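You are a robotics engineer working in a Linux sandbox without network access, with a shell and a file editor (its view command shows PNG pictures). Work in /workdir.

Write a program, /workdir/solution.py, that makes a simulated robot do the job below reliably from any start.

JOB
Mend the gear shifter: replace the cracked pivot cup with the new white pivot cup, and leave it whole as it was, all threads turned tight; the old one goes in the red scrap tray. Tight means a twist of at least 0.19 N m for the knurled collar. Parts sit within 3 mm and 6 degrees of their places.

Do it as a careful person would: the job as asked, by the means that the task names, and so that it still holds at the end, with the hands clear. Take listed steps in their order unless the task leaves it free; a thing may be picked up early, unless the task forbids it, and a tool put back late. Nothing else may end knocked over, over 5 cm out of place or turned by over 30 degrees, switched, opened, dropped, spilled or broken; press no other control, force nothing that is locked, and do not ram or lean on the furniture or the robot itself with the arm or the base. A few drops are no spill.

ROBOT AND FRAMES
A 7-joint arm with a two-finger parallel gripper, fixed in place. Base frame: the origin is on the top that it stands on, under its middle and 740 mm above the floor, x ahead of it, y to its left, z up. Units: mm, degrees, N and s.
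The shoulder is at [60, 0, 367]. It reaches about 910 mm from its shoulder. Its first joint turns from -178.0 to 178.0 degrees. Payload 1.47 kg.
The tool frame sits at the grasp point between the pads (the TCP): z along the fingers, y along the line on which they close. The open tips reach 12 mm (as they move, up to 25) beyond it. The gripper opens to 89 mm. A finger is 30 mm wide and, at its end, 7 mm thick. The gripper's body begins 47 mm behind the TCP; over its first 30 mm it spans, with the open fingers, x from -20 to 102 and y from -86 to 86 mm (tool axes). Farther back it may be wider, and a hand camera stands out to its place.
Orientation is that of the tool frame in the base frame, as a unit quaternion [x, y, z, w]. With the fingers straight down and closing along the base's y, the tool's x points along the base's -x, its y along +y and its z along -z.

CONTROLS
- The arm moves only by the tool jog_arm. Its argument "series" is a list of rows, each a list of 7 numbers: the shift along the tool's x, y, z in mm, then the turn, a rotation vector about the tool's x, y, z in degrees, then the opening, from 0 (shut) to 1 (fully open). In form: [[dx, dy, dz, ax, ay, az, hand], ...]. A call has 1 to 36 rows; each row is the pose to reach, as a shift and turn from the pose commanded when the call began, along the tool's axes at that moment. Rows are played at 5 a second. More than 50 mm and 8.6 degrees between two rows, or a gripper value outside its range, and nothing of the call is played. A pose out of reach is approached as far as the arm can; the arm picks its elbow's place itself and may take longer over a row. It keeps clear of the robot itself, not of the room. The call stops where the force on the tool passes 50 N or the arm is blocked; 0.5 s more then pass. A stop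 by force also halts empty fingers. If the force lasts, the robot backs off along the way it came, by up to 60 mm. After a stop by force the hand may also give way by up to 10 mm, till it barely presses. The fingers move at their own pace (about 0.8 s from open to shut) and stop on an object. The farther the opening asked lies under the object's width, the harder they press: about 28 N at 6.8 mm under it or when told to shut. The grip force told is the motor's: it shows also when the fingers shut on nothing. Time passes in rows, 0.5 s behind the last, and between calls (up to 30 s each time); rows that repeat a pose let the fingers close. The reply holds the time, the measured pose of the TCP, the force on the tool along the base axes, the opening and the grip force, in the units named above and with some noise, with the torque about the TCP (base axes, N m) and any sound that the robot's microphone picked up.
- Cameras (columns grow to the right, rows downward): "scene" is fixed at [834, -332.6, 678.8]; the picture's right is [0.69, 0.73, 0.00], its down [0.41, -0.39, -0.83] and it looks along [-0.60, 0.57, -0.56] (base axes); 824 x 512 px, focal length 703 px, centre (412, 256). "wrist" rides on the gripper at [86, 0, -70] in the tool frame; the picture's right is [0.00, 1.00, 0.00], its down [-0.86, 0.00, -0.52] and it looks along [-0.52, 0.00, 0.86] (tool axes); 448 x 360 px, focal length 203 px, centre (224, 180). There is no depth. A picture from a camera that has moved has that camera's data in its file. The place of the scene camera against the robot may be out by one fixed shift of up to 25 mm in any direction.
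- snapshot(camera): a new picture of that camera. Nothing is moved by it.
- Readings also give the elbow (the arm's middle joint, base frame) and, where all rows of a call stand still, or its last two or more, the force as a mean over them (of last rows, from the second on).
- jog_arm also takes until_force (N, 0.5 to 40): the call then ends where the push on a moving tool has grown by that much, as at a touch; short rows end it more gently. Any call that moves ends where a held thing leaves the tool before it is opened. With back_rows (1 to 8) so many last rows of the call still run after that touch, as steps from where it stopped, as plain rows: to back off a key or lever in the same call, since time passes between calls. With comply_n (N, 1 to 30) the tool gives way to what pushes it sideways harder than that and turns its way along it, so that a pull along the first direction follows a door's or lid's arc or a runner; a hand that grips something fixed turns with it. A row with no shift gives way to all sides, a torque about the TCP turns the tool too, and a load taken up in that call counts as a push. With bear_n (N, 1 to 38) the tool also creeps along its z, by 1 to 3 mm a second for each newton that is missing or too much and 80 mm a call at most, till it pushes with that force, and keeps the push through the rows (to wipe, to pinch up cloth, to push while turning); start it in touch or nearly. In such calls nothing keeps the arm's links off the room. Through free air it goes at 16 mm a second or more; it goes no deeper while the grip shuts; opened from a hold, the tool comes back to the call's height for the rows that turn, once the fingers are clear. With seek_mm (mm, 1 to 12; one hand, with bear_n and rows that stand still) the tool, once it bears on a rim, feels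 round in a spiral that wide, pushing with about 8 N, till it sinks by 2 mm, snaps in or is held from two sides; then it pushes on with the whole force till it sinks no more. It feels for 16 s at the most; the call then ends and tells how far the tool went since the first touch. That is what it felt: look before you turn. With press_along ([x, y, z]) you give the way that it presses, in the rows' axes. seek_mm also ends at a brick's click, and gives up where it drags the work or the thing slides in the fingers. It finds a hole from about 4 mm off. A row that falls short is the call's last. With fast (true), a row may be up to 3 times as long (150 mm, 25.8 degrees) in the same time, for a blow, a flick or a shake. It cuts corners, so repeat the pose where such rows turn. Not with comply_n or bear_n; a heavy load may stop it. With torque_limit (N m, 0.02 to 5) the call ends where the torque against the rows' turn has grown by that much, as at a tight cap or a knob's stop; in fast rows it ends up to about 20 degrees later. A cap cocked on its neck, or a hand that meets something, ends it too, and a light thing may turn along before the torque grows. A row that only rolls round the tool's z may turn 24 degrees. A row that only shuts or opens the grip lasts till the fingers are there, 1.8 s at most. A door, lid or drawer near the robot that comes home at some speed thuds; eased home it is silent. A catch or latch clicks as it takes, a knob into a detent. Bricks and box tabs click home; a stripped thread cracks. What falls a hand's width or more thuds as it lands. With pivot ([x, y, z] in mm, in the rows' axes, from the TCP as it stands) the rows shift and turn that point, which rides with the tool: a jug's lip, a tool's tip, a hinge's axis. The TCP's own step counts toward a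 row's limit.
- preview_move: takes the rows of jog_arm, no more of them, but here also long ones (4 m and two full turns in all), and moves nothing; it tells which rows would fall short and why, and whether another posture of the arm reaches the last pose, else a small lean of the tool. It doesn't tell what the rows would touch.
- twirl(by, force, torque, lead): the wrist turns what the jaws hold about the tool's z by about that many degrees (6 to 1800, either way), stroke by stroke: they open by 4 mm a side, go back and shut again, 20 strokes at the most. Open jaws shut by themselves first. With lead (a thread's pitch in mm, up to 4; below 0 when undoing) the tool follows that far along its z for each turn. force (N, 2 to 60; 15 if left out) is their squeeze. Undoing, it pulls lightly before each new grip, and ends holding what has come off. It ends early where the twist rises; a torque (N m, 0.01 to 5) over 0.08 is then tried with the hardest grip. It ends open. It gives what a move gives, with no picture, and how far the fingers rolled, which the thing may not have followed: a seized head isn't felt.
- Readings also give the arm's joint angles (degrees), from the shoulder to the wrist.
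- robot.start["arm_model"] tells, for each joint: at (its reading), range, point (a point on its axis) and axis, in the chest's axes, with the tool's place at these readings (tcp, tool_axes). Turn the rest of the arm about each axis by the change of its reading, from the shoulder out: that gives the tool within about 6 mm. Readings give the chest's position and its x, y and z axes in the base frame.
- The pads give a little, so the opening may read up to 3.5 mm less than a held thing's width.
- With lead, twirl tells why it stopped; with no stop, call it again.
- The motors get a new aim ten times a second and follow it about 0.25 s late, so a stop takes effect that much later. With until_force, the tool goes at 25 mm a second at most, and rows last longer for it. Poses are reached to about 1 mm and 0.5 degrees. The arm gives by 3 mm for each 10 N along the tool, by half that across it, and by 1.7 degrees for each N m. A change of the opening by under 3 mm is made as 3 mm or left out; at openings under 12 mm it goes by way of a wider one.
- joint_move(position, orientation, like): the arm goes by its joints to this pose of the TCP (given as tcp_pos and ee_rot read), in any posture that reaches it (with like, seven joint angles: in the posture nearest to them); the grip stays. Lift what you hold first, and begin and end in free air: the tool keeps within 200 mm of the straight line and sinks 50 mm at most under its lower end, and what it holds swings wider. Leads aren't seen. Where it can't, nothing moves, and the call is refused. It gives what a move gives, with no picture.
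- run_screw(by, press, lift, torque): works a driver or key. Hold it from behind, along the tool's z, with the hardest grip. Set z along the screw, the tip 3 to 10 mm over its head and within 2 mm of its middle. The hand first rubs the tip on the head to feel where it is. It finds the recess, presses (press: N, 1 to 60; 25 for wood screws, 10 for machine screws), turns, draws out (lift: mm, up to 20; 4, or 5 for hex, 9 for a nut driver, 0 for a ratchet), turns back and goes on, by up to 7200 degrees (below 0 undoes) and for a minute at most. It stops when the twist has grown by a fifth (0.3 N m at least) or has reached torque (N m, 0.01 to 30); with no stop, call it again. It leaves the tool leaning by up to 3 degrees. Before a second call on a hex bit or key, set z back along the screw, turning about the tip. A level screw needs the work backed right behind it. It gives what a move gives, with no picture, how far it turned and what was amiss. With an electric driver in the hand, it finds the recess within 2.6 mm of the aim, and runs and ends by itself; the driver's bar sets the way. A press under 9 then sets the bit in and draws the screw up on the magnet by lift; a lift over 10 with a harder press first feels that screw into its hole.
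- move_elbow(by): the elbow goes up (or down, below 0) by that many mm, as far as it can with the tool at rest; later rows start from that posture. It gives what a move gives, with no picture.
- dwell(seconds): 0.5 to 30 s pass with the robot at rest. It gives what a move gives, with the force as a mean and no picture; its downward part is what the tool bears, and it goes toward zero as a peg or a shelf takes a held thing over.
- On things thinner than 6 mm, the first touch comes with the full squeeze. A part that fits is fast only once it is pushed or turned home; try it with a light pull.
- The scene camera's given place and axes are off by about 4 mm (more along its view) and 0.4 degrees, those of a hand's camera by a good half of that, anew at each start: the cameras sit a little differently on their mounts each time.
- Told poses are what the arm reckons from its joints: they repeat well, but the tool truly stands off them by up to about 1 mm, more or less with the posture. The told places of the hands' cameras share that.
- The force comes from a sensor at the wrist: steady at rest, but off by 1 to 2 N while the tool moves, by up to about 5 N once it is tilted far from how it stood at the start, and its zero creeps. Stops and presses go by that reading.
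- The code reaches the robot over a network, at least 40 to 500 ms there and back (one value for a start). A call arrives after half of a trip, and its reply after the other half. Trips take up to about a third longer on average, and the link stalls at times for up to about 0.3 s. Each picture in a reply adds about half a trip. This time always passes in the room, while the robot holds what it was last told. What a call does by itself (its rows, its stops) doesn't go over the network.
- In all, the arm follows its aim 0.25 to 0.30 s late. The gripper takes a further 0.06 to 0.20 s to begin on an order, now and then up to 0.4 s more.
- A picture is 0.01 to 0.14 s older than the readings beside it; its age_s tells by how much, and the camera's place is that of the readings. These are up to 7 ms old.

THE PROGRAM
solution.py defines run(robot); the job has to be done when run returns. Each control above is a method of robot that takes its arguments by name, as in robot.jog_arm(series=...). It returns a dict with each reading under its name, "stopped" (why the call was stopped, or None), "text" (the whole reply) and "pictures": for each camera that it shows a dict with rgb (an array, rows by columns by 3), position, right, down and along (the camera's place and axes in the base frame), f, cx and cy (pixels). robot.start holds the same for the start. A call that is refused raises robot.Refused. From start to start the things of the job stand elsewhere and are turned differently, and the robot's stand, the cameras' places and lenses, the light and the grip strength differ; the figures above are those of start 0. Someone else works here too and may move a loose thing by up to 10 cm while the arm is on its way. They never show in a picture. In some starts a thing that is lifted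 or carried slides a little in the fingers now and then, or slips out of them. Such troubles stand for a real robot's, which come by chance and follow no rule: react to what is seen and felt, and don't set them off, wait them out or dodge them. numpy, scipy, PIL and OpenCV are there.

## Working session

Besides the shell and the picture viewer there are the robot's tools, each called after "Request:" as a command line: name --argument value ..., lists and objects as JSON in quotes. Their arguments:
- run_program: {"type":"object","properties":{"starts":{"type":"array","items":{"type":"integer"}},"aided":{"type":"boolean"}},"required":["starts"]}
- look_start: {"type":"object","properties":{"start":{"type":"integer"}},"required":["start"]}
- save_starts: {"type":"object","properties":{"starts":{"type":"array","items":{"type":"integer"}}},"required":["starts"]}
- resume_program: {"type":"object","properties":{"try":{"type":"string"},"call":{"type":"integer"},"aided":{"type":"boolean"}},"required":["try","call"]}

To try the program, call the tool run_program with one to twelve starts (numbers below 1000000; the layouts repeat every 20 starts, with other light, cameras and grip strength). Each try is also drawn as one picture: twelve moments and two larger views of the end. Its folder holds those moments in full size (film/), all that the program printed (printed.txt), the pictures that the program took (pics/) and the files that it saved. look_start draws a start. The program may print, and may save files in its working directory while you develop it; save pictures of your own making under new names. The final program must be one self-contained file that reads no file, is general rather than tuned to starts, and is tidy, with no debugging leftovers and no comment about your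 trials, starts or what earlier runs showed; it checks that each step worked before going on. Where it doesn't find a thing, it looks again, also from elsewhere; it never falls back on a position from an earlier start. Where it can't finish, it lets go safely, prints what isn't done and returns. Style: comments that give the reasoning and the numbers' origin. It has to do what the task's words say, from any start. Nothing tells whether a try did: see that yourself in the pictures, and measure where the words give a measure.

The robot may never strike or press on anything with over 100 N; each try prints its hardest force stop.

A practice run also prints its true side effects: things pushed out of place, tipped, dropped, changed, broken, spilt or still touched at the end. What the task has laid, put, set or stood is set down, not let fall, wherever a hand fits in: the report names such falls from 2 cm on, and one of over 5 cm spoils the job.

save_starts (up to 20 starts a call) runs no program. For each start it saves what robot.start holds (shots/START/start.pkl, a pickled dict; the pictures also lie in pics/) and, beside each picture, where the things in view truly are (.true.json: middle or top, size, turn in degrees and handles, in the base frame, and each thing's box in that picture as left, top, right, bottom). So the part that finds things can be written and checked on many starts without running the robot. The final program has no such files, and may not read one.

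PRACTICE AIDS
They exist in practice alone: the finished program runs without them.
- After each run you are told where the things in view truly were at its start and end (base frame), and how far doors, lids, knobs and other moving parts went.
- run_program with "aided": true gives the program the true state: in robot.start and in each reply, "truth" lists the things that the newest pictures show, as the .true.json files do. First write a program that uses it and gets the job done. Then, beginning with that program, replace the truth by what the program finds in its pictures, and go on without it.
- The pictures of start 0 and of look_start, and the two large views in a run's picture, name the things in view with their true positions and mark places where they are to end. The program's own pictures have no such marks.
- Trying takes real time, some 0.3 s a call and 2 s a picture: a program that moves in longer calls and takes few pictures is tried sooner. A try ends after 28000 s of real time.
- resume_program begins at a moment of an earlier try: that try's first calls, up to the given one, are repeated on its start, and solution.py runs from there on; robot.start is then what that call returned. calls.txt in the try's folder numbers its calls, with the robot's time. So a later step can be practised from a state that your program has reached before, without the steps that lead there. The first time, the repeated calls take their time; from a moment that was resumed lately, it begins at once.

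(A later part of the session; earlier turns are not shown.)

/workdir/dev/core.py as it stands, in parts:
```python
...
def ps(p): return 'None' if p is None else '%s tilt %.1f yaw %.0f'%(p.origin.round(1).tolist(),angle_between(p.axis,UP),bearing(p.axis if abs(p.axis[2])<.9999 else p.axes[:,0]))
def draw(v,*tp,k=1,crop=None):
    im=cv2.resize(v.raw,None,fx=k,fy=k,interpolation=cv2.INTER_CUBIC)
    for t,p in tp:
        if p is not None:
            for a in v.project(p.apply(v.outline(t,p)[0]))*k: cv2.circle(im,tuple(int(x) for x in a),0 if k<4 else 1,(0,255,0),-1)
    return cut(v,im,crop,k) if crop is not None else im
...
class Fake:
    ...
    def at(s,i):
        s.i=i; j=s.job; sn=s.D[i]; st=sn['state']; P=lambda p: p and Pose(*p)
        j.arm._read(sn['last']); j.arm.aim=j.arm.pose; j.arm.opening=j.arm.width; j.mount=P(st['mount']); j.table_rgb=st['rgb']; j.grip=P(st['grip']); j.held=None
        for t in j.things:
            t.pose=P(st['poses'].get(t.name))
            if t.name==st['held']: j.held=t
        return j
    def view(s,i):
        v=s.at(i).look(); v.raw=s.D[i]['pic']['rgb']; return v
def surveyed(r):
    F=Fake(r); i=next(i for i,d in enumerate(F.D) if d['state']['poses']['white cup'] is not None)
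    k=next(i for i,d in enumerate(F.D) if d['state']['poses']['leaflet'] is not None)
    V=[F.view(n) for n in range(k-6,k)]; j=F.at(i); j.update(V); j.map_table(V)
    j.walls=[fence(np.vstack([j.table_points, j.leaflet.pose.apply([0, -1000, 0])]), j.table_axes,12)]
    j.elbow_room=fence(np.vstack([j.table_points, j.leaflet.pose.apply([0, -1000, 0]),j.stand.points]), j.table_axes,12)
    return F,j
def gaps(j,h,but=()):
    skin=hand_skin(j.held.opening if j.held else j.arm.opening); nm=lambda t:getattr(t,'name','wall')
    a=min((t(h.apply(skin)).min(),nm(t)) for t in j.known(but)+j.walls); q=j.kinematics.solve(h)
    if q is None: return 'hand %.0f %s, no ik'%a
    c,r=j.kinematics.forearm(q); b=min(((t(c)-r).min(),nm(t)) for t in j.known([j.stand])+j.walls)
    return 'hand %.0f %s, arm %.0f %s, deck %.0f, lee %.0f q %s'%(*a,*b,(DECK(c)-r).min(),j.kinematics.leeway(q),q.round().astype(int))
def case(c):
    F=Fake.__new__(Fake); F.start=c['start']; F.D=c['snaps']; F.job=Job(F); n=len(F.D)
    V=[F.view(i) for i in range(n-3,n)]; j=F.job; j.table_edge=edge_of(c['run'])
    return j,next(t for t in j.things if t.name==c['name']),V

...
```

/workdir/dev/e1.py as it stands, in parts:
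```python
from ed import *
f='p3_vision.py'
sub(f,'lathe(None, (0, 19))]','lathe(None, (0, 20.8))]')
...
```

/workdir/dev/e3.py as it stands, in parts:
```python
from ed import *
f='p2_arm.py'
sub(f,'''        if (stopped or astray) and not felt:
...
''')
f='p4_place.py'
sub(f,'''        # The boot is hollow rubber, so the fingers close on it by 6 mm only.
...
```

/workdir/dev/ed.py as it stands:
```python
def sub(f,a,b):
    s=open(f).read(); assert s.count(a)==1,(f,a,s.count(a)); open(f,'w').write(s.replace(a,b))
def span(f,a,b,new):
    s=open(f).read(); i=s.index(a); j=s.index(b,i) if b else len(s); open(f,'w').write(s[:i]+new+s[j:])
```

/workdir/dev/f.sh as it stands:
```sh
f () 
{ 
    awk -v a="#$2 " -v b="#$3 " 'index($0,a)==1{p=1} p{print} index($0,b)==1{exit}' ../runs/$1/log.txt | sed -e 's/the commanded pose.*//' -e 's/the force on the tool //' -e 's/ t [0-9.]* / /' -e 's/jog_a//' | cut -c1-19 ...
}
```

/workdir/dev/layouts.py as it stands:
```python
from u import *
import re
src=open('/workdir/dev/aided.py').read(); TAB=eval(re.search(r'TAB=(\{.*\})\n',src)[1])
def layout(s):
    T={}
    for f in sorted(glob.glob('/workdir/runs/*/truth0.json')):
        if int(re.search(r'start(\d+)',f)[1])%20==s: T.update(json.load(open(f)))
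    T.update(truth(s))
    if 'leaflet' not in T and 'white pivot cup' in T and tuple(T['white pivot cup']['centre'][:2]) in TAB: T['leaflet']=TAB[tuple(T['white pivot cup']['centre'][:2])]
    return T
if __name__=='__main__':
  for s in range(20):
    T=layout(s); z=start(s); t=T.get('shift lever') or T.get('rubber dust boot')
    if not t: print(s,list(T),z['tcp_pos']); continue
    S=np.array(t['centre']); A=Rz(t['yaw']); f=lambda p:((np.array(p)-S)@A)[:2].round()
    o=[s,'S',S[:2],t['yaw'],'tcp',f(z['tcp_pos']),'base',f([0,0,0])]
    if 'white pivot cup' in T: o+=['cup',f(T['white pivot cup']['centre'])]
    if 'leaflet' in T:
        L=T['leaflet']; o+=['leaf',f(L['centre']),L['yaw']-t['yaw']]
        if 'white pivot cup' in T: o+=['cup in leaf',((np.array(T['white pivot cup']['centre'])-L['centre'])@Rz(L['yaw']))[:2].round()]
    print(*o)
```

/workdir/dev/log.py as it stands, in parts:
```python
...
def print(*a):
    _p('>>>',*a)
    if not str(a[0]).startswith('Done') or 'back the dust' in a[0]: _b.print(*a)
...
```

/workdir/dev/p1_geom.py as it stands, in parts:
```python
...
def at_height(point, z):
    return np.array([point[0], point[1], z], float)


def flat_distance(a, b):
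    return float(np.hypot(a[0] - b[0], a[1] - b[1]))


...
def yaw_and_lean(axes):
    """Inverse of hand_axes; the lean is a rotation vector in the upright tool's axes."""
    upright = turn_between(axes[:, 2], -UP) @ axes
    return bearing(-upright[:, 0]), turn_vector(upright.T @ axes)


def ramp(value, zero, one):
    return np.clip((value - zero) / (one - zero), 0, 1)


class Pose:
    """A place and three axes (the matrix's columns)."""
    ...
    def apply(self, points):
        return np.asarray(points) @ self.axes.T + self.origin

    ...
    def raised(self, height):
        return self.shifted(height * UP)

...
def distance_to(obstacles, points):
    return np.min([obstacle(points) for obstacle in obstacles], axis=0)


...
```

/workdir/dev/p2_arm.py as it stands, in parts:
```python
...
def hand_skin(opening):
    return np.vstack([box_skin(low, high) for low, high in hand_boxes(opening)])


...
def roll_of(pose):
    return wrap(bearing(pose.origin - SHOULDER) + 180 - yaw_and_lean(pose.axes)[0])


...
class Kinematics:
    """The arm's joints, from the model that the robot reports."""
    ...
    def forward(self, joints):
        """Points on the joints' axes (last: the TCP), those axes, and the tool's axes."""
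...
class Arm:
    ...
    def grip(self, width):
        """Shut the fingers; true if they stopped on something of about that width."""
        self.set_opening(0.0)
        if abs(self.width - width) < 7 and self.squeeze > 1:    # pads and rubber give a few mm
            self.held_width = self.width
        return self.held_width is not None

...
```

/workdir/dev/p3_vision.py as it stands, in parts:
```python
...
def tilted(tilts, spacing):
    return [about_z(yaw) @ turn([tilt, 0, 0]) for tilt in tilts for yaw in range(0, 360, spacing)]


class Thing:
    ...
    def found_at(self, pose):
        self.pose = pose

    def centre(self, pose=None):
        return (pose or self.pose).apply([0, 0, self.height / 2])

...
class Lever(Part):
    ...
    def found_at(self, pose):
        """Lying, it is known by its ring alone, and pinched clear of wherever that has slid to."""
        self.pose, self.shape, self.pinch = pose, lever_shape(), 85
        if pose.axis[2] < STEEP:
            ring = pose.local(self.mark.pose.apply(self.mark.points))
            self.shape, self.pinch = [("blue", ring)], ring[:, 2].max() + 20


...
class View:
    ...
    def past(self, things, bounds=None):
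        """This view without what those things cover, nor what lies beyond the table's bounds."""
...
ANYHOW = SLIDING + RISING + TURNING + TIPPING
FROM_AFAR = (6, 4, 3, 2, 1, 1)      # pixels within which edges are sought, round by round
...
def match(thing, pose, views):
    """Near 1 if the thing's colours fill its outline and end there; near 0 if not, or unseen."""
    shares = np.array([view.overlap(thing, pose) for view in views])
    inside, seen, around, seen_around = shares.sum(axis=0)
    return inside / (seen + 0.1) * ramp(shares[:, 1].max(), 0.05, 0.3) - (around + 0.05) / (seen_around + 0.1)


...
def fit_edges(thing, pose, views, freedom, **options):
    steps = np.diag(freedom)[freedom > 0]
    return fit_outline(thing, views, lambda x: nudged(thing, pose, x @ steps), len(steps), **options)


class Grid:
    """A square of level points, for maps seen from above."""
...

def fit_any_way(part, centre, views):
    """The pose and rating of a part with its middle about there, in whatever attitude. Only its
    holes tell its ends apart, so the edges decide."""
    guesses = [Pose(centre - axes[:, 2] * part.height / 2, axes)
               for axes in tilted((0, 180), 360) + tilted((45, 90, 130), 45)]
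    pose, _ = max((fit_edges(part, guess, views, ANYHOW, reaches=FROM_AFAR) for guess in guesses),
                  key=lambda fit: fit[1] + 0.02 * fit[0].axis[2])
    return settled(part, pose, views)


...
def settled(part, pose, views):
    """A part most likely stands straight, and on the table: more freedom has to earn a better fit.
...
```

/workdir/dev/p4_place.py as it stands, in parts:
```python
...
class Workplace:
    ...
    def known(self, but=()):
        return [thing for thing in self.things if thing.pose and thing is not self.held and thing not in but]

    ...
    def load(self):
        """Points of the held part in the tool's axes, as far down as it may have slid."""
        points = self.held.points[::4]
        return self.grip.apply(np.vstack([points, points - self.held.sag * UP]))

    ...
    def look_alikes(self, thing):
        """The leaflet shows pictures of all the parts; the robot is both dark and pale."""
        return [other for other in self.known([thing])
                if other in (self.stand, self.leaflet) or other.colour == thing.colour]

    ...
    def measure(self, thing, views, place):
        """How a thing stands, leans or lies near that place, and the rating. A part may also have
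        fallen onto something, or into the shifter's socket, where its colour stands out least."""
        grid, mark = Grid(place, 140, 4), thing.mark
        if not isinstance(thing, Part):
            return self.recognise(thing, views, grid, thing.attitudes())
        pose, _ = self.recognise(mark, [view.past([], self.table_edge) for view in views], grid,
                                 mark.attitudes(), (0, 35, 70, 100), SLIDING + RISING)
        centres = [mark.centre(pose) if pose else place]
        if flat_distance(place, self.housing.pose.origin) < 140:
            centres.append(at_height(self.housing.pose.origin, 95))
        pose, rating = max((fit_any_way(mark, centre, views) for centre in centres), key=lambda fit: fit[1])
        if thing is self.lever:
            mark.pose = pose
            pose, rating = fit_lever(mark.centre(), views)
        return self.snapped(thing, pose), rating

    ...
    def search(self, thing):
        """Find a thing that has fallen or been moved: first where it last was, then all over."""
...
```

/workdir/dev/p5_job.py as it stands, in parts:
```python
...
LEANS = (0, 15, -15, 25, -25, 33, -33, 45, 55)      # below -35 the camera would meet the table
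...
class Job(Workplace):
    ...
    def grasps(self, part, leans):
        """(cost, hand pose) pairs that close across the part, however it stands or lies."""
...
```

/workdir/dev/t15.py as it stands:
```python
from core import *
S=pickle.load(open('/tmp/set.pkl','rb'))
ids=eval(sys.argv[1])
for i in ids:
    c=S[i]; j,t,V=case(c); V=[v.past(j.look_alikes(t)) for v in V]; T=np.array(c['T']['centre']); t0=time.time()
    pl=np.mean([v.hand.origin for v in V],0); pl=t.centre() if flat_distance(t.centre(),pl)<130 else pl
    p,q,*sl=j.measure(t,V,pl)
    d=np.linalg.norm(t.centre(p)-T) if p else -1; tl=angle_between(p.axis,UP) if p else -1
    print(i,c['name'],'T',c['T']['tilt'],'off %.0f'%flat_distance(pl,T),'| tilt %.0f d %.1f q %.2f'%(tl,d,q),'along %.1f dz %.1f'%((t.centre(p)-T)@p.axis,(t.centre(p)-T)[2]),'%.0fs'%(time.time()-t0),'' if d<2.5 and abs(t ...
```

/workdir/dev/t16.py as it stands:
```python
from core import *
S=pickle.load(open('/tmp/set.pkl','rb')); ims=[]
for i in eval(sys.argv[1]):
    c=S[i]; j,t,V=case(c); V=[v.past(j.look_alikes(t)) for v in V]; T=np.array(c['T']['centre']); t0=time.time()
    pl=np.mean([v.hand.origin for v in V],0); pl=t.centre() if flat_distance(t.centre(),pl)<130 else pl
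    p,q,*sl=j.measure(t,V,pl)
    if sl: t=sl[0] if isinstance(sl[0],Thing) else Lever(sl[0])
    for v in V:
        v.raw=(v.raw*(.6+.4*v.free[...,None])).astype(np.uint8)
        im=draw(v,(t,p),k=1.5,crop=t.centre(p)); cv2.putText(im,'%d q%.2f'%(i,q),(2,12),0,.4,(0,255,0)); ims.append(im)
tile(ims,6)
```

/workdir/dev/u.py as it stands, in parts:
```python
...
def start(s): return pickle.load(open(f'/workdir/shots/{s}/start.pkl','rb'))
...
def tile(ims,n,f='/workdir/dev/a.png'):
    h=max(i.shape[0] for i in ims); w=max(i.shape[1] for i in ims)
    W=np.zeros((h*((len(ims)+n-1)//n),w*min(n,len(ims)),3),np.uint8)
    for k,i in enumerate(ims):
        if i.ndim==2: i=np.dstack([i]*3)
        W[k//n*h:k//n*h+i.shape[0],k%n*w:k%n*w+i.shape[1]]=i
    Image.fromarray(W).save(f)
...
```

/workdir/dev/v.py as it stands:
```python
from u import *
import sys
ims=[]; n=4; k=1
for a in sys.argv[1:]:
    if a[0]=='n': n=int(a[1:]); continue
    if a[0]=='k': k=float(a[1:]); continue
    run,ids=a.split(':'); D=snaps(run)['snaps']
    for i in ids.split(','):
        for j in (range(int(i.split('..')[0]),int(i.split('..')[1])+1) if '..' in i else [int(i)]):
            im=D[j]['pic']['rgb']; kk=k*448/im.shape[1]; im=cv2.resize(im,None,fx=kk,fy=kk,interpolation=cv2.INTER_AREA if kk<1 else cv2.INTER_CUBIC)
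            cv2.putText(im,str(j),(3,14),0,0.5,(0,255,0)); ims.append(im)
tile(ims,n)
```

```bash
cd /workdir/dev && cat > t20.py <<'E'
from core import *
r,i,name=sys.argv[1],int(sys.argv[2]),sys.argv[3]
F,j=surveyed(r); j=F.at(i); part=getattr(j,name)
if len(sys.argv)>4:
    V=[F.view(k).past(j.look_alikes(part)) for k in (i-2,i-1,i)]; p,q=j.measure(part,V,np.array(eval(sys.argv[4]),float)); part.found_at(p); print(q)
for t in j.known(): print(t.name,ps(t.pose))
for op in (part.opening,part.width+8):
    j.arm.opening=op; print('opening',op); o=[]
    for c,h in j.grasps(part,LEANS):
        sk=hand_skin(op); g=[distance_to(j.known([part])+j.walls,h.raised(z).apply(sk)).min() for z in (0,20,40,60,120,200,280)]
        o.append((min(g),c,h,g))
    for m,c,h,g in sorted(o,key=lambda x:-x[0])[:6]:
        print('roll %.0f lean %.0f'%(roll_of(h),yaw_and_lean(h.axes)[1][1]),np.round(g),gaps(j,h,[part]))
E
python3 t20.py 018_start114 24 old_cup; python3 t20.py 018_start106 65 lever "[12,-530,13]"; python3 v.py n3 k1 018_start114:21..23 018_start106:63..65
```

```text
robot's stand [0.0, 0.0, 0.0] tilt 0.0 yaw 0
shifter [262.5, -135.0, 0.0] tilt 0.0 yaw 135
leaflet [495.1, 87.1, 0.0] tilt 0.0 yaw -42
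scrap tray [230.9, 279.6, 0.0] tilt 0.0 yaw 136
lever holder [467.7, -311.2, 0.0] tilt 0.0 yaw 45
dust boot [612.6, -242.6, 0.0] tilt 0.0 yaw 10
collar [473.3, -163.3, 0.0] tilt 0.0 yaw 12
lever [468.2, -311.2, 4.0] tilt 0.0 yaw -4
cracked cup [281.0, 202.1, 0.0] tilt 0.0 yaw -14
white cup [745.3, -30.9, 0.0] tilt 0.0 yaw 0
opening 51
roll 92 lean 25 [ 1.  6. 17. 10. 12. 48. 49.] hand 1 scrap tray, arm 11 wall, deck 85, lee 65 q [ 55  20  -2 151 -62  27 161]
roll -88 lean -25 [ 1.  6. 17. 10. 12. 22. 22.] hand 1 scrap tray, arm 11 wall, deck 85, lee 65 q [ 55  20  -2 151 -62  27 -19]
roll -89 lean -15 [ 1.  7.  6.  7. 10. 36. 36.] hand 1 scrap tray, arm 41 leaflet, deck 102, lee 55 q [ 47  18  -4 154 -61  16 -29]
roll 91 lean 15 [ 1.  7.  6.  7. 10. 44. 71.] hand 1 scrap tray, arm 41 leaflet, deck 102, lee 56 q [ 47  18  -4 154 -61  16 151]
roll 78 lean 45 [0. 2. 2. 2. 2. 2. 2.] hand 0 scrap tray, arm -61 wall, deck 34, lee 2 q [ 70  28  -1 148 -74  46 174]
roll -119 lean -25 [-0.  3. 11. 17. 25. 30. 30.] hand -0 leaflet, arm 24 wall, deck 66, lee 33 q [ 53  18  -3 155 -99  22 -16]
opening 38
roll -89 lean -15 [ 1.  6.  6.  7. 15. 36. 36.] hand 1 scrap tray, arm 41 leaflet, deck 102, lee 55 q [ 47  18  -4 154 -61  16 -29]
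roll 91 lean 15 [ 1.  6.  6.  7. 15. 47. 71.] hand 1 scrap tray, arm 41 leaflet, deck 102, lee 56 q [ 47  18  -4 154 -61  16 151]
roll 92 lean 25 [ 0.  5. 14.  8. 16. 49. 49.] hand 0 scrap tray, arm 11 wall, deck 85, lee 65 q [ 55  20  -2 151 -62  27 161]
roll -88 lean -25 [ 0.  5. 14.  8. 16. 22. 22.] hand 0 scrap tray, arm 11 wall, deck 85, lee 65 q [ 55  20  -2 151 -62  27 -19]
roll 108 lean 45 [-0. -0. -0. -0. -0. -0. -0.] hand -0 wall, arm -56 wall, deck 90, lee 29 q [ 66  32  -1 136 -44  53 168]
roll -103 lean -33 [-0.  3. 14. 13. 15. 15. 15.] hand -0 scrap tray, arm -18 wall, deck 56, lee 53 q [ 61  21  -2 152 -78  33 -12]
0.5713819622993469
robot's stand [0.0, 0.0, 0.0] tilt 0.0 yaw 0
shifter [-10.2, -380.1, 0.0] tilt 0.0 yaw 90
leaflet [312.8, -490.2, 0.0] tilt 0.0 yaw -90
scrap tray [261.7, -59.4, 0.0] tilt 0.0 yaw 90
lever holder [9.8, -650.1, 0.0] tilt 0.0 yaw -0
dust boot [-112.0, -572.5, 0.0] tilt 0.0 yaw 2
collar [128.1, -592.6, 0.0] tilt 0.0 yaw 17
lever [6.8, -591.6, 11.8] tilt 88.6 yaw 84
cracked cup [276.2, -81.5, 4.0] tilt 0.0 yaw 109
white cup [-10.2, -380.1, 66.0] tilt 0.0 yaw 0
opening 33
roll 1 lean -33 [-11. -11.  -5.   7.  60. 128. 200.] hand -11 shifter, arm 84 lever, deck 358, lee 90 q [-95  53   0  88   0  72   0]
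roll 1 lean -25 [-11. -11.  -8.   6.  61. 129. 202.] hand -11 shifter, arm 85 shifter, deck 337, lee 90 q [-95  46   0 100   0  59   0]
roll 1 lean -15 [-11. -11. -10.   7.  59. 127. 204.] hand -11 shifter, arm 80 shifter, deck 301, lee 90 q [-95  40   0 113   0  43   1]
roll 1 lean 0 [-13. -13. -11.   6.  57. 123. 200.] hand -13 shifter, arm 67 white cup, deck 236, lee 76 q [-95  33   0 129   0  18   1]
roll 1 lean 15 [-19. -15.  -9.   2.  57. 121. 197.] hand -19 shifter, arm 45 white cup, deck 167, lee 23 q [-94  33  -1 141  -1  -9   2]
roll 1 lean 25 [-23. -16.  -7.  -0.  57. 119. 195.] hand -23 shifter, no ik
opening 20
roll 1 lean -33 [-11. -11.  -6.   7.  60. 129. 200.] hand -11 shifter, arm 84 lever, deck 358, lee 90 q [-95  53   0  88   0  72   0]
roll 1 lean -15 [-11. -11. -11.   6.  60. 127. 204.] hand -11 shifter, arm 80 shifter, deck 301, lee 90 q [-95  40   0 113   0  43   1]
roll 1 lean -25 [-11. -11.  -8.   6.  62. 129. 202.] hand -11 shifter, arm 85 shifter, deck 337, lee 90 q [-95  46   0 100   0  59   0]
roll 1 lean 0 [-12. -12. -10.   5.  59. 124. 200.] hand -12 shifter, arm 67 white cup, deck 236, lee 76 q [-95  33   0 129   0  18   1]
roll 1 lean 15 [-19. -15.  -8.   2.  58. 121. 197.] hand -19 shifter, arm 45 white cup, deck 167, lee 23 q [-94  33  -1 141  -1  -9   2]
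roll 1 lean 25 [-22. -16.  -6.  -1.  59. 120. 195.] hand -22 shifter, no ik
```

View /workdir/dev/a.png

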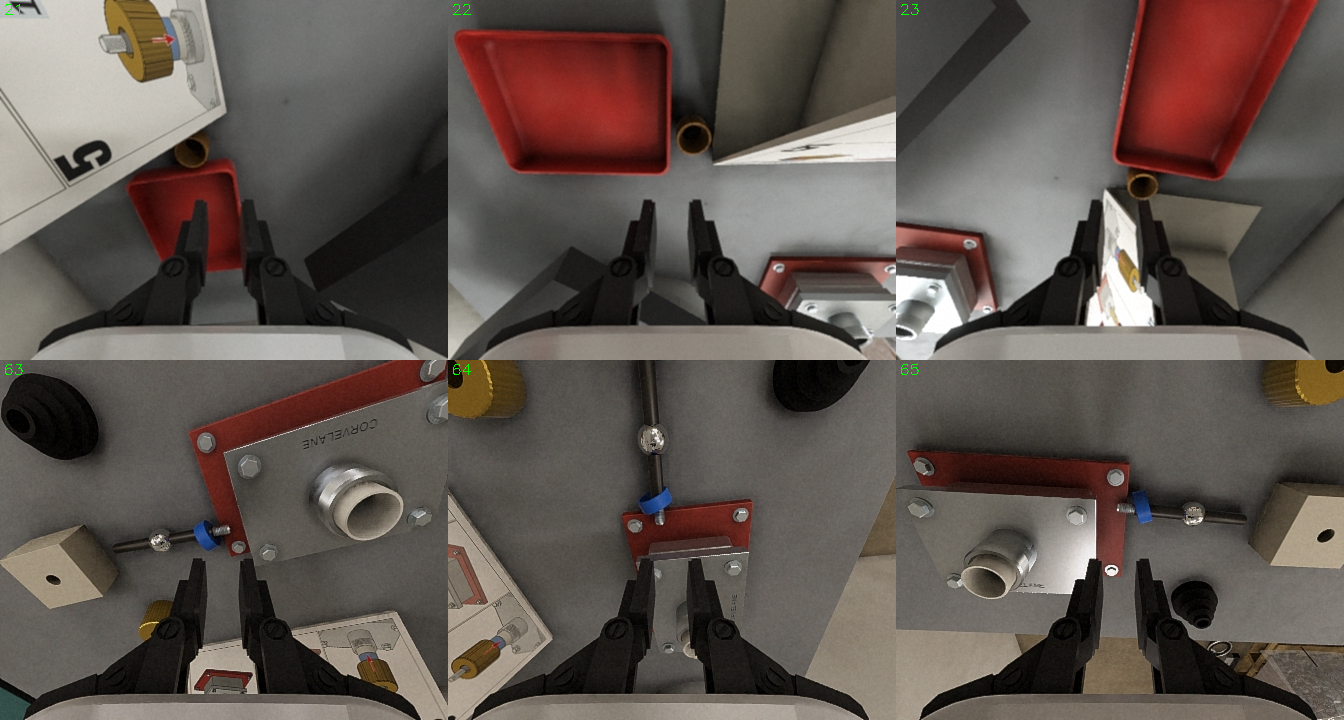

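```bash
cd /workdir/dev && (python3 t15.py "range(72,98)" > /tmp/a.txt & python3 t15.py "range(98,124)" > /tmp/b.txt; wait); cat /tmp/a.txt /tmp/b.txt; python3 t16.py "[85,88,90,110]"
```

```text
72 collar T 180 off 79 | tilt 180 d 0.7 q 0.81 along -0.0 dz 0.0 4s 
73 collar T 90 off 4 | tilt 89 d 0.9 q 0.82 along -0.0 dz 0.9 5s 
74 lever T 0 off 1 | tilt 0 d 0.8 q 0.60 along 0.4 dz 0.4 3s 
75 cracked cup T 0 off 73 | tilt 0 d 0.7 q 0.62 along -0.5 dz -0.5 3s 
76 white cup T 0 off 8 | tilt 0 d 1.4 q 0.74 along 1.1 dz 1.1 3s 
77 collar T 180 off 1 | tilt 180 d 1.0 q 0.76 along 0.0 dz 0.0 3s 
78 collar T 90 off 9 | tilt 87 d 1.1 q 0.79 along 1.1 dz 0.1 3s 
79 collar T 0 off 35 | tilt 0 d 0.6 q 0.82 along 0.0 dz 0.0 3s 
80 dust boot T 0 off 30 | tilt 0 d 0.7 q 0.89 along 0.0 dz 0.0 3s 
81 white cup T 180 off 133 | tilt 180 d 1.3 q 0.73 along 0.5 dz -0.5 4s 
82 white cup T 90 off 2 | tilt 90 d 1.3 q 0.77 along -0.2 dz 1.1 4s 
83 white cup T 0 off 17 | tilt 0 d 1.3 q 0.79 along -0.5 dz -0.5 4s 
84 lever T 0 off 29 | tilt 0 d 0.9 q 0.65 along 0.9 dz 0.9 3s 
85 dust boot T 180 off 100 | tilt 0 d 28.3 q 0.94 along 28.3 dz 28.3 2s <<<<<
86 dust boot T 0 off 16 | tilt 0 d 0.7 q 0.93 along -0.0 dz 0.0 2s 
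87 dust boot T 122 off 21 | tilt 122 d 1.4 q 0.72 along -0.3 dz 1.1 3s 
88 dust boot T 122 off 64 | tilt 0 d 24.6 q 0.56 along 22.0 dz 22.0 2s <<<<<
89 cracked cup T 0 off 3 | tilt 0 d 0.9 q 0.81 along -0.6 dz -0.6 3s 
90 dust boot T 122 off 10 | tilt 26 d 27.1 q 0.61 along 26.1 dz 20.4 2s <<<<<
91 dust boot T 122 off 50 | tilt 122 d 1.2 q 0.85 along -1.0 dz 1.0 2s 
92 dust boot T 0 off 16 | tilt 0 d 0.8 q 0.93 along 0.0 dz 0.0 2s 
93 white cup T 47 off 4 | tilt 47 d 0.9 q 0.69 along 0.6 dz 0.9 5s 
94 white cup T 0 off 2 | tilt 0 d 0.9 q 0.88 along -0.5 dz -0.5 3s 
95 dust boot T 180 off 106 | tilt 0 d 27.4 q 0.88 along 27.4 dz 27.4 2s <<<<<
96 dust boot T 122 off 28 | tilt 121 d 0.8 q 0.77 along -0.6 dz 0.3 2s 
97 dust boot T 0 off 22 | tilt 0 d 1.0 q 0.92 along -0.0 dz -0.0 1s 
98 dust boot T 0 off 1 | tilt 0 d 0.5 q 0.93 along -0.0 dz 0.0 2s 
99 white cup T 90 off 68 | tilt 92 d 0.9 q 0.75 along -0.9 dz 0.2 4s 
100 white cup T 180 off 14 | tilt 180 d 0.6 q 0.80 along 0.5 dz -0.5 4s 
101 white cup T 90 off 1 | tilt 90 d 1.0 q 0.81 along -0.1 dz 1.0 2s 
102 white cup T 0 off 16 | tilt 0 d 0.7 q 0.82 along -0.5 dz -0.5 4s 
103 lever T 87 off 16 | tilt 89 d 2.8 q 0.57 along 2.5 dz 0.4 12s <<<<<
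104 dust boot T 0 off 496 | tilt 78 d 593.0 q 0.23 along -263.8 dz 75.8 2s <<<<<
105 dust boot T 0 off 496 | tilt 52 d 596.1 q 0.22 along -61.1 dz 77.4 3s <<<<<
106 dust boot T 0 off 3 | tilt 0 d 0.6 q 0.94 along -0.0 dz 0.0 2s 
107 collar T 0 off 10 | tilt 0 d 0.2 q 0.78 along 0.2 dz 0.2 5s 
108 dust boot T 46 off 164 | tilt 46 d 253.1 q 0.25 along -25.9 dz 67.1 2s <<<<<
109 dust boot T 46 off 4 | tilt 45 d 1.2 q 0.89 along -1.0 dz -0.6 1s 
110 dust boot T 43 off 6 | tilt 43 d 0.9 q 0.16 along -0.8 dz -0.3 1s <<<<<
111 dust boot T 43 off 6 | tilt 41 d 0.6 q 0.15 along -0.5 dz -0.2 1s <<<<<
112 cracked cup T 0 off 24 | tilt 0 d 0.5 q 0.59 along -0.5 dz -0.5 4s 
113 cracked cup T 0 off 32 | tilt 0 d 0.5 q 0.62 along -0.5 dz -0.5 3s 
114 collar T 180 off 1 | tilt 180 d 0.6 q 0.84 along 0.0 dz 0.0 3s 
115 collar T 90 off 25 | tilt 89 d 0.3 q 0.85 along 0.2 dz 0.1 3s 
116 collar T 0 off 3 | tilt 0 d 0.6 q 0.85 along -0.0 dz -0.0 3s 
117 cracked cup T 0 off 1 | tilt 0 d 0.1 q 0.84 along -0.0 dz -0.0 3s 
118 white cup T 0 off 62 | tilt 0 d 0.9 q 0.91 along -0.5 dz -0.5 4s 
119 lever T 0 off 1 | tilt 0 d 0.6 q 0.67 along 0.3 dz 0.3 3s 
120 collar T 180 off 64 | tilt 180 d 0.4 q 0.83 along 0.0 dz 0.0 5s 
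121 collar T 90 off 3 | tilt 89 d 0.2 q 0.85 along -0.1 dz 0.0 3s 
122 collar T 0 off 3 | tilt 0 d 0.5 q 0.85 along -0.0 dz 0.0 3s 
123 dust boot T 0 off 26 | tilt 0 d 0.7 q 0.92 along -0.0 dz -0.0 2s 
```

```bash
cd /workdir/dev && cat > e8.py <<'E'
from ed import *
sub('p4_place.py','''        centres = [mark.centre(pose) if pose else place]
        if flat_distance(place, self.housing.pose.origin) < 140:
            centres.append(at_height(self.housing.pose.origin, 95))
        pose, rating = max((fit_any_way(mark, centre, views) for centre in centres), key=lambda fit: fit[1])
''','''        centres = [mark.centre(pose) if pose else place]
        if centres[0][2] > 30:
            centres.append(at_height(centres[0], 20))
        if flat_distance(place, self.housing.pose.origin) < 140:
            centres.append(at_height(self.housing.pose.origin, 95))
        pose, rating = max((fit_any_way(mark, centre, views) for centre in centres), key=plausibility)
''')
sub('p4_place.py','''        grid, mark = Grid(place, 140, 4), thing.mark
''','''        def plausibility(fit):
            """From above, a cone on its head looks just like one that floats the right way up."""
            afloat = distance_to(self.known([thing]) + [table_top], fit[0].apply(mark.points)).min()
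            return fit[1] - 0.12 * ramp(afloat, 4, 12)

        grid, mark = Grid(place, 140, 4), thing.mark
''')
sub('p2_arm.py','''        if abs(self.width - width) < 7 and self.squeeze > 1:    # pads and rubber give a few mm
''','''        if 0.65 * width < self.width < width + 7 and self.squeeze > 1:      # pads and rubber give
''')
E
python3 e8.py; (python3 t15.py "range(0,124,2)" > /tmp/a.txt & python3 t15.py "range(1,124,2)" > /tmp/b.txt; wait); cat /tmp/a.txt /tmp/b.txt | sort -n | grep '<<<'
```

```text
12 lever T 86 off 33 | tilt 84 d 6.9 q 0.64 along 6.8 dz -0.3 10s <<<<<
13 lever T 86 off 22 | tilt 86 d 8.6 q 0.57 along 8.6 dz 1.6 12s <<<<<
15 lever T 88 off 63 | tilt 91 d 5.6 q 0.69 along 5.5 dz 1.0 12s <<<<<
16 lever T 96 off 140 | tilt 37 d 86.5 q 0.27 along 83.9 dz 77.0 8s <<<<<
17 lever T 96 off 140 | tilt 84 d 20.8 q 0.27 along 16.1 dz 14.8 10s <<<<<
18 dust boot T 180 off 538 | tilt 86 d 1030.0 q 0.32 along -309.6 dz 810.8 3s <<<<<
19 dust boot T 180 off 538 | tilt 41 d 1036.9 q 0.27 along 418.5 dz 820.1 3s <<<<<
35 dust boot T 122 off 190 | tilt 58 d 27.0 q 0.73 along 27.0 dz 14.9 2s <<<<<
49 lever T 88 off 112 | tilt 87 d 7.7 q 0.66 along 7.6 dz 0.6 11s <<<<<
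50 lever T 96 off 95 | tilt 90 d 60.5 q 0.22 along 60.1 dz -5.7 11s <<<<<
51 lever T 96 off 95 | tilt 86 d 63.4 q 0.25 along 63.2 dz 8.2 11s <<<<<
85 dust boot T 180 off 100 | tilt 0 d 28.3 q 0.94 along 28.3 dz 28.3 3s <<<<<
95 dust boot T 180 off 106 | tilt 0 d 27.4 q 0.88 along 27.4 dz 27.4 2s <<<<<
103 lever T 87 off 16 | tilt 89 d 2.8 q 0.57 along 2.5 dz 0.4 11s <<<<<
104 dust boot T 0 off 496 | tilt 78 d 593.0 q 0.23 along -263.8 dz 75.8 3s <<<<<
105 dust boot T 0 off 496 | tilt 52 d 596.1 q 0.22 along -61.1 dz 77.4 3s <<<<<
108 dust boot T 46 off 164 | tilt 46 d 253.1 q 0.25 along -25.9 dz 67.1 2s <<<<<
110 dust boot T 43 off 6 | tilt 42 d 0.8 q 0.18 along -0.8 dz -0.5 2s <<<<<
111 dust boot T 43 off 6 | tilt 41 d 0.6 q 0.15 along -0.5 dz -0.2 2s <<<<<
```

```bash
cd /workdir/dev && cat > t21.py <<'E'
from core import *
S=pickle.load(open('/tmp/set.pkl','rb')); ims=[]
for i in (85,95):
    c=S[i]; j,t,V=case(c); V=[v.past(j.look_alikes(t)) for v in V]; T=np.array(c['T']['centre'])
    for axes in tilted((0,180),360):
        g=Pose(T-axes[:,2]*21,axes); p,s=fit_edges(t,g,V,ANYHOW,reaches=FROM_AFAR); p2,q=settled(t,p,V); print(i,ps(p),s,ps(p2),q,match(t,p2,V))
        if axes[2,2]<0:
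            for v in V: ims.append(draw(v,(t,p2),k=3,crop=T))
    for v in V:
        v.raw=np.clip(v.raw*3.,0,255).astype(np.uint8); ims.append(draw(v,k=3,crop=T))
tile(ims,6)
E
python3 t21.py
```

```text
85 [534.1, 19.7, 28.3] tilt 1.2 yaw -59 0.96916914 [534.1, 19.6, 28.3] tilt 0.0 yaw 12 0.94139946 0.8996852
85 [534.2, 19.4, 43.3] tilt 179.0 yaw 114 0.9691692 [534.0, 19.5, 42.0] tilt 180.0 yaw -0 0.94205207 0.9016448
95 [650.9, 27.2, 27.4] tilt 1.1 yaw -85 0.89939165 [650.9, 27.1, 27.4] tilt 0.0 yaw 7 0.8759755 0.841963
95 [650.8, 27.1, 42.5] tilt 179.3 yaw -1 0.8950305 [650.8, 27.1, 42.0] tilt 180.0 yaw -1 0.8752053 0.84340936
```

```bash
cd /workdir/dev && cat > e8.py <<'E'
from ed import *
span('p4_place.py','        def plausibility(fit):','        grid, mark = Grid(place, 140, 4)','''        def doubt(pose):
            """From above, a cone on its head looks just like one that floats the right way up."""
            return 0.12 * ramp(distance_to(self.known([thing]) + [table_top], pose.apply(mark.points)).min(), 4, 12)

''')
sub('p4_place.py','''        pose, rating = max((fit_any_way(mark, centre, views) for centre in centres), key=plausibility)
''','''        pose, rating = max((fit_any_way(mark, centre, views, doubt) for centre in centres),
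                           key=lambda fit: fit[1] - doubt(fit[0]))
''')
sub('p3_vision.py','def fit_any_way(part, centre, views):','def fit_any_way(part, centre, views, doubt):')
sub('p3_vision.py','''so the edges decide."""''','''so the edges decide, less the doubt(pose) that there is about it."""''')
sub('p3_vision.py','key=lambda fit: fit[1] + 0.02 * fit[0].axis[2])','key=lambda fit: fit[1] + 0.02 * fit[0].axis[2] - doubt(fit[0]))')
E
python3 e8.py; (python3 t15.py "range(0,124,2)" > /tmp/a.txt & python3 t15.py "range(1,124,2)" > /tmp/b.txt; wait); cat /tmp/a.txt /tmp/b.txt | sort -n | grep '<<<'; python3 v.py n3 k1 018_start108:76..78 018_start108:62..64
```

```text
12 lever T 86 off 33 | tilt 84 d 6.9 q 0.64 along 6.8 dz -0.3 10s <<<<<
13 lever T 86 off 22 | tilt 86 d 8.6 q 0.57 along 8.6 dz 1.6 12s <<<<<
15 lever T 88 off 63 | tilt 91 d 5.6 q 0.69 along 5.5 dz 1.0 12s <<<<<
16 lever T 96 off 140 | tilt 37 d 86.5 q 0.27 along 83.9 dz 77.0 8s <<<<<
17 lever T 96 off 140 | tilt 84 d 20.8 q 0.27 along 16.1 dz 14.8 10s <<<<<
18 dust boot T 180 off 538 | tilt 86 d 1030.0 q 0.32 along -309.6 dz 810.8 3s <<<<<
19 dust boot T 180 off 538 | tilt 41 d 1036.9 q 0.27 along 418.5 dz 820.1 3s <<<<<
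35 dust boot T 122 off 190 | tilt 58 d 27.0 q 0.73 along 27.0 dz 14.9 2s <<<<<
49 lever T 88 off 112 | tilt 87 d 7.7 q 0.66 along 7.6 dz 0.6 11s <<<<<
50 lever T 96 off 95 | tilt 87 d 71.1 q 0.25 along 70.9 dz 6.3 11s <<<<<
51 lever T 96 off 95 | tilt 90 d 70.1 q 0.25 along 69.7 dz 6.1 11s <<<<<
103 lever T 87 off 16 | tilt 89 d 2.8 q 0.57 along 2.5 dz 0.4 11s <<<<<
104 dust boot T 0 off 496 | tilt 78 d 593.0 q 0.23 along -263.8 dz 75.8 3s <<<<<
105 dust boot T 0 off 496 | tilt 52 d 596.1 q 0.22 along -61.1 dz 77.4 3s <<<<<
108 dust boot T 46 off 164 | tilt 46 d 253.1 q 0.25 along -25.9 dz 67.1 2s <<<<<
110 dust boot T 43 off 6 | tilt 42 d 0.8 q 0.18 along -0.8 dz -0.5 2s <<<<<
111 dust boot T 43 off 6 | tilt 41 d 0.6 q 0.15 along -0.5 dz -0.2 2s <<<<<
```

```bash
cd /workdir/dev && ls ../runs | cut -c1-3 | uniq -c | tr '\n' ' '; python3 drops.py 00 01 | grep -B0 -E "REAL|start" | awk '/start/{r=$0} /REAL/{print r,$0}' | cut -c1-220
```

```text
      1 002       1 003       1 004       1 005       1 006       1 007       3 008      10 009      12 010       4 011      12 012      12 013      12 014      12 015       1 016      12 017      12 018 013_start62    #265 s33 dust boot REAL | T - | True [470.7, 136.6, 7.5] tilt 90.0 yaw 89 | insp 2 | the dust boot caught on its way down.
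013_start66    #105 s15 collar REAL | T - | - | insp 0 | ok
013_start66    #316 s41 dust boot REAL | T - | True [-112.8, -575.4, 0.0] tilt 0.0 yaw -1 | insp 1 | ok
013_start70    #44 s13 dust boot REAL | T - | False [592.0, -253.2, 0.0] tilt 0.0 yaw 0 | insp 2 | the dust boot is nowhere to be seen.
014_start107    #307 s54 cracked cup REAL | T  [442.0, -20.0, 15.0] 0.0 90 [-1.0, 31.0] | True [442.8, -5.0, 15.1] tilt 90.0 yaw -90 | insp 1 | the arm fell short (out of reach).
014_start114    #153 s24 lever REAL | T  [594.0, -433.0, 12.0] 152.0 96 [-8.0, 31.0] | False [521.5, -372.3, 0.0] tilt 0.0 yaw 0 | insp 1 | the lever is nowhere to be seen.
015_start124    #159 s26 cracked cup REAL | T  [-39.0, -515.0, 15.0] -136.0 0 [0.0, 29.0] | True [-38.8, -514.5, 0.0] tilt 0.0 yaw -4 | insp 1 | ok
017_start145    #212 s32 lever REAL | T  [201.0, 189.0, 68.0] -160.0 0 [4.0, 133.0] | True [201.3, 189.2, 3.8] tilt 0.0 yaw 16 | insp 1 | ok
017_start146    #269 s36 dust boot REAL | T  [-37.0, -511.0, 20.0] -111.0 122 [-22.0, 63.0] | True [-51.3, -501.1, 31.1] tilt 123.0 yaw -33 | insp 2 | ok
017_start155    #210 s34 collar REAL | T  [59.0, 350.0, 18.0] -17.0 0 [0.0, 36.0] | True [58.6, 350.5, 0.0] tilt 0.0 yaw -2 | insp 2 | ok
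018_start105    #357 s52 dust boot REAL | T  [624.0, 102.0, 20.0] 138.0 122 [-25.0, 65.0] | True [606.0, 98.0, 31.2] tilt 121.4 yaw 14 | insp 2 | ok
018_start108    #45 s13 dust boot REAL | T  [125.0, -537.0, 21.0] -76.0 0 [0.0, 42.0] | True [125.4, -536.6, 0.0] tilt 0.0 yaw 4 | insp 1 | ok
018_start114    #138 s20 cracked cup REAL | T  [281.0, 202.0, 15.0] -86.0 0 [0.0, 29.0] | True [281.0, 202.1, 0.0] tilt 0.0 yaw -14 | insp 1 | the hand has no room there.
```

```bash
cd /workdir/dev && cat > t22.py <<'E'
from core import *
import re
K=Kinematics(start(0)); out=[]
for f in sorted(glob.glob('/workdir/runs/01[578]*/log.txt')):
    q=None
    for l in open(f):
        m=re.search(r' q (\[.*?\])',l)
        if not m or l[0]!='#': continue
        n=np.array(eval(m[1]),float)
        if ' joint ' in l and q is not None:
            P=[K.forward(q+k*(n-q))[0][-1] for k in (0,.5,1)]; d=P[1]-(P[0]+P[2])/2
            out.append((np.abs(n-q).max(),np.linalg.norm(d),d[2],P[0][2],f.split('/')[-2],l.split()[0]))
        q=n
a=np.array([o[:4] for o in out]); print(len(a),np.percentile(a[:,0],[25,50,75,90,99]),np.percentile(a[:,1],[25,50,75,90,99]))
for o in sorted(out,key=lambda o:-o[1])[:25]: print(np.round(o[:4]),*o[4:])
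E
python3 t22.py
```

```text
1072 [ 1.  8. 17. 28. 79.] [ 0.02  0.25  1.83  4.6  51.72]
[131. 499. 481.  96.] 017_start147 #351
[111. 469. 427. 107.] 018_start104 #76
[117. 280. 222.  99.] 018_start106 #272
[ 101.  159. -101.  103.] 018_start104 #466
[ 80. 130. 128. 171.] 015_start124 #145
[ 124.  120. -119.  479.] 015_start123 #3
[128.  86. -72. 126.] 017_start147 #218
[ 67.  78. -52.  92.] 017_start147 #382
[ 53.  73. -57.  99.] 017_start146 #298
[ 82.  61. -46. 109.] 017_start147 #184
[ 79.  54.  48. 479.] 018_start106 #10
[ 81.  51.  45. 479.] 017_start145 #3
[ 79.  50.  45. 478.] 018_start100 #3
[ 42.  40. -31. 107.] 018_start118 #188
[ 42.  39. -30. 107.] 018_start118 #470
[ 73.  39.  35. 482.] 017_start128 #10
[ 72.  39.  35. 482.] 015_start128 #10
[ 44.  37. -28.  98.] 018_start118 #162
[ 69.  37.  30. 482.] 018_start114 #174
[ 72.  36.  33. 478.] 015_start62 #10
[ 68.  34.  28. 478.] 018_start114 #190
[ 72.  34.  31. 479.] 017_start157 #3
[ 68.  32.  29. 476.] 015_start124 #10
[ 68.  31.  26. 476.] 018_start114 #158
[ 39.  29. -22.  94.] 018_start118 #443
```

```bash
cd /workdir/dev && . ./f.sh; f 017_start147 348 352; echo; f 018_start104 73 77; echo; f 018_start106 269 273; echo; f 015_start124 142 146; echo; f 018_start104 463 467; echo;  f 017_start147 215 219;  echo; f 015_start123 1 4
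```

```text
#348  {'until_force': 4} [648.7, 142.1, 39.3] yaw 103 lean 0 55 F [0.9, -0.1, 2.0] Tz -0.15 w 30.0 28.2 q [-121, -80, 134, 71, -3, 62, 116] stopped in row 27: changed by as much as was asked
  > let_go white cup
#349   [648.7, 142.0, 39.2] yaw 103 lean 0 55 F [0.91, -0.01, 1.37] Tz -0.15 w 51.2 0.2 q [-121, -80, 134, 71, -3, 62, 116]
#350   [648.6, 141.8, 98.7] yaw 103 lean 0 55 F [0.8, -0.4, 0.6] Tz -0.13 w 51.2 0.0 q [-118, -74, 130, 77, -3, 63, 112]
  > search white cup
  > inspect white cup
   PLAN ([651.2, 129.4, 128.7], 'roll 100', [0.0, 0.0, 0.0]) tight 0 0.1s
  > straighten
#351 joint  [624.1, 136.2, 329.1] yaw -166 lean 0 -0 F [-0.8, -0.6, 0.4] Tz 0.0 w 51.2 0.1 q [13, 22, 0, 88, 0, 70, 0]
   PLAN [330, 0] tight 0 0.1s
#352   [651.3, 129.4, 330.3] yaw 92 lean 0 -0 F [-0.4, -0.7, 0.4] Tz -0.01 w 51.2 0.1 q [22, 27, -14, 80, 7, 73, 96]

#73  {'until_force': 4} [-127.0, -558.8, 42.3] yaw 133 lean -0 55 F [0.2, -0.4, 1.6] Tz 0.01 w 48.0 26.4 q [-1, -92, -118, 105, -36, 24, -77] stopped in row 27: changed by as much as was ask
  > let_go dust boot
#74   [-127.0, -558.8, 42.2] yaw 133 lean -0 55 F [0.05, -0.36, 0.9] Tz -0.01 w 73.9 0.1 q [-1, -92, -118, 105, -36, 24, -77]
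#75   [-125.8, -558.7, 109.8] yaw 133 lean -0 55 F [0.2, 0.0, 0.6] Tz -0.04 w 73.9 0.0 q [-3, -84, -114, 110, -35, 25, -72]
  > search dust boot
  > inspect dust boot
   PLAN ([-113.1, -573.1, 140.9], 'roll -100', [0.0, 0.0, 0.0]) tight 0 0.0s
  > straighten
#76 joint  [-123.4, -550.0, 329.9] yaw 72 lean -0 -0 F [0.3, 0.0, 0.0] Tz 0.0 w 73.9 0.1 q [-106, 21, -3, 88, 1, 70, -1]
   PLAN [330, 0] tight 0 0.1s
#77   [-113.3, -573.0, 330.0] yaw 173 lean -0 -0 F [0.2, -0.2, 0.3] Tz -0.02 w 73.9 0.2 q [-115, 26, 11, 83, -5, 72, -97]

#269  {'until_force': 4} [-140.3, -366.3, 39.6] yaw 137 lean 0 55 F [0.2, -1.5, 0.6] Tz 0.1 w 29.6 27.7 q [-35, -88, -122, 128, -44, 35, -86] stopped in row 27: changed by as much as was ask
  > let_go white cup
#270   [-140.2, -366.3, 39.6] yaw 137 lean 0 55 F [0.48, -1.43, -0.09] Tz 0.1 w 50.7 0.0 q [-35, -88, -122, 128, -44, 35, -86]
#271   [-139.5, -365.9, 99.3] yaw 137 lean 0 55 F [0.6, -1.4, -0.2] Tz 0.1 w 50.7 0.1 q [-38, -83, -115, 134, -41, 38, -82]
  > search white cup
  > inspect white cup
   PLAN ([-132.3, -373.3, 130.4], 'roll -100', [0.0, 0.0, 0.0]) tight 0 0.0s
  > straighten
#272 joint  [-140.1, -366.7, 330.0] yaw 61 lean 0 0 F [-0.2, 0.1, -0.3] Tz 0.02 w 50.7 0.1 q [-121, -10, 2, 127, 0, 62, 0]
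   PLAN [330, 0] tight 0 0.1s
#273   [-132.6, -373.8, 330.2] yaw 163 lean -0 0 F [0.0, 0.0, -0.3] Tz 0.01 w 50.7 0.0 q [-112, -9, -4, 127, -1, 63, -99]

#142  {'until_force': 15} [205.4, -123.8, 203.7] yaw 140 lean 0 0 F [0.2, -0.2, 0.1] Tz -0.01 w 29.9 28.0 q [-11, -65, -39, 177, -38, 67, 28]
  > review
   PLAN [480, 100] gap 23 0.3s
#143   [182.8, -302.1, 119.2] yaw 180 lean 0 0 F [0.1, -0.1, 0.2] Tz -0.01 w 29.9 28.1 q [17, -50, -95, 152, -72, 52, -18]
#144   [-10.3, -378.9, 170.0] yaw -131 lean 0 -0 F [0.6, -0.3, 0.2] Tz 0.0 w 29.9 27.8 q [-9, -60, -88, 140, -68, 68, -102]
#145 joint  [-9.8, -379.5, 169.8] yaw -130 lean -0 -0 F [0.0, -0.3, 0.2] Tz -0.01 w 29.9 28.2 q [-89, 1, -11, 146, 0, 33, -150]
#146   [-9.9, -379.4, 479.3] yaw -130 lean -0 -0 F [0.3, -0.3, -0.1] Tz -0.01 w 29.9 28.4 q [-87, -17, -11, 109, -3, 88, -147]

#463   [-97.6, -658.5, 40.1] yaw -49 lean -0 -33 F [0.09, -0.21, 0.79] Tz -0.02 w 48.3 24.6 q [-112, 58, 4, 83, 52, 32, 76]
#464  {'until_force': 15} [-97.1, -658.2, 99.7] yaw -49 lean -0 -33 F [0.6, -0.4, 0.1] Tz -0.04 w 48.3 24.6 q [-110, 50, 2, 87, 50, 36, 80]
  > park
   PLAN ([128.9, -551.2, 42.0], 'roll -77', [-0.0, 55.0, -0.0]) tight 6 2.3s
   PLAN [232, 0] tight 0 0.2s
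#465   [128.6, -551.3, 99.6] yaw 174 lean -0 55 F [-0.1, 0.0, 0.0] Tz -0.01 w 48.3 24.5 q [-160, 90, 71, 105, -37, 45, -82]
#466 joint  [128.8, -551.1, 99.8] yaw 174 lean -0 55 F [0.2, -0.1, -0.1] Tz -0.01 w 48.0 24.7 q [-103, 45, 3, 102, 64, 62, -142]
#467   [128.5, -550.9, 101.7] yaw 174 lean -0 55 F [0.0, 0.0, 0.1] Tz -0.02 w 48.0 24.6 q [-103, 45, 3, 102, 64, 62, -142]

#215 snap 43 wrist
   FIT cracked cup 3 views [572.1, -71.0, 0.7] tilt 0.0 yaw 0 q 0.62
  < inspect True [572.1, -71.0, 0.0] tilt 0.0 yaw 9
  < search None [572.1, -71.0, 0.0] tilt 0.0 yaw 9
#216   [571.8, -70.8, 124.4] yaw -88 lean -0 -0 F [-0.41, -0.57, -0.04] Tz 0.0 w 50.8 0.1 q [-9, 27, 1, 118, -1, 35, -100]
   PLAN ([565.5, -62.3, 41.8], 'roll 46', [0.0, 33.0, 0.0]) tight 0 0.3s
   PLAN [124, 0] tight 0 0.1s
#217   [565.8, -62.2, 125.2] yaw 127 lean -0 33 F [1.1, -0.3, -0.1] Tz -0.07 w 50.8 0.1 q [65, 50, -57, 132, 53, 10, 25]
#218 joint  [565.7, -62.6, 124.1] yaw 127 lean -0 33 F [0.7, -0.9, 0.3] Tz -0.03 w 50.8 0.1 q [3, 23, -6, 129, -75, 24, 120]
#219   [565.5, -62.4, 101.5] yaw 127 lean -0 33 F [1.5, -0.8, 0.3] Tz -0.06 w 50.8 0.1 q [4, 27, -7, 127, -80, 22, 126]

#1   [467.8, 1.2, 480.6] yaw -0 lean -0 -0 F [0.0, 0.0, -0.2] Tz -0.01 w 88.9 0.1 q [-91, 41, 122, 103, -34, 100, -148]
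   PLAN [480, 0] gap 256 0.0s
#2   [468.3, -0.1, 480.3] yaw -60 lean 0 -0 F [-0.3, -0.2, 0.0] Tz 0.0 w 88.9 0.0 q [-105, 29, 124, 104, -23, 93, -99]
#3 joint  [468.5, 0.4, 479.8] yaw -60 lean -0 -0 F [0.0, 0.0, 0.2] Tz 0.0 w 88.9 0.1 q [0, -13, 0, 105, 0, 88, -120]
#4 snap 0 wrist
```

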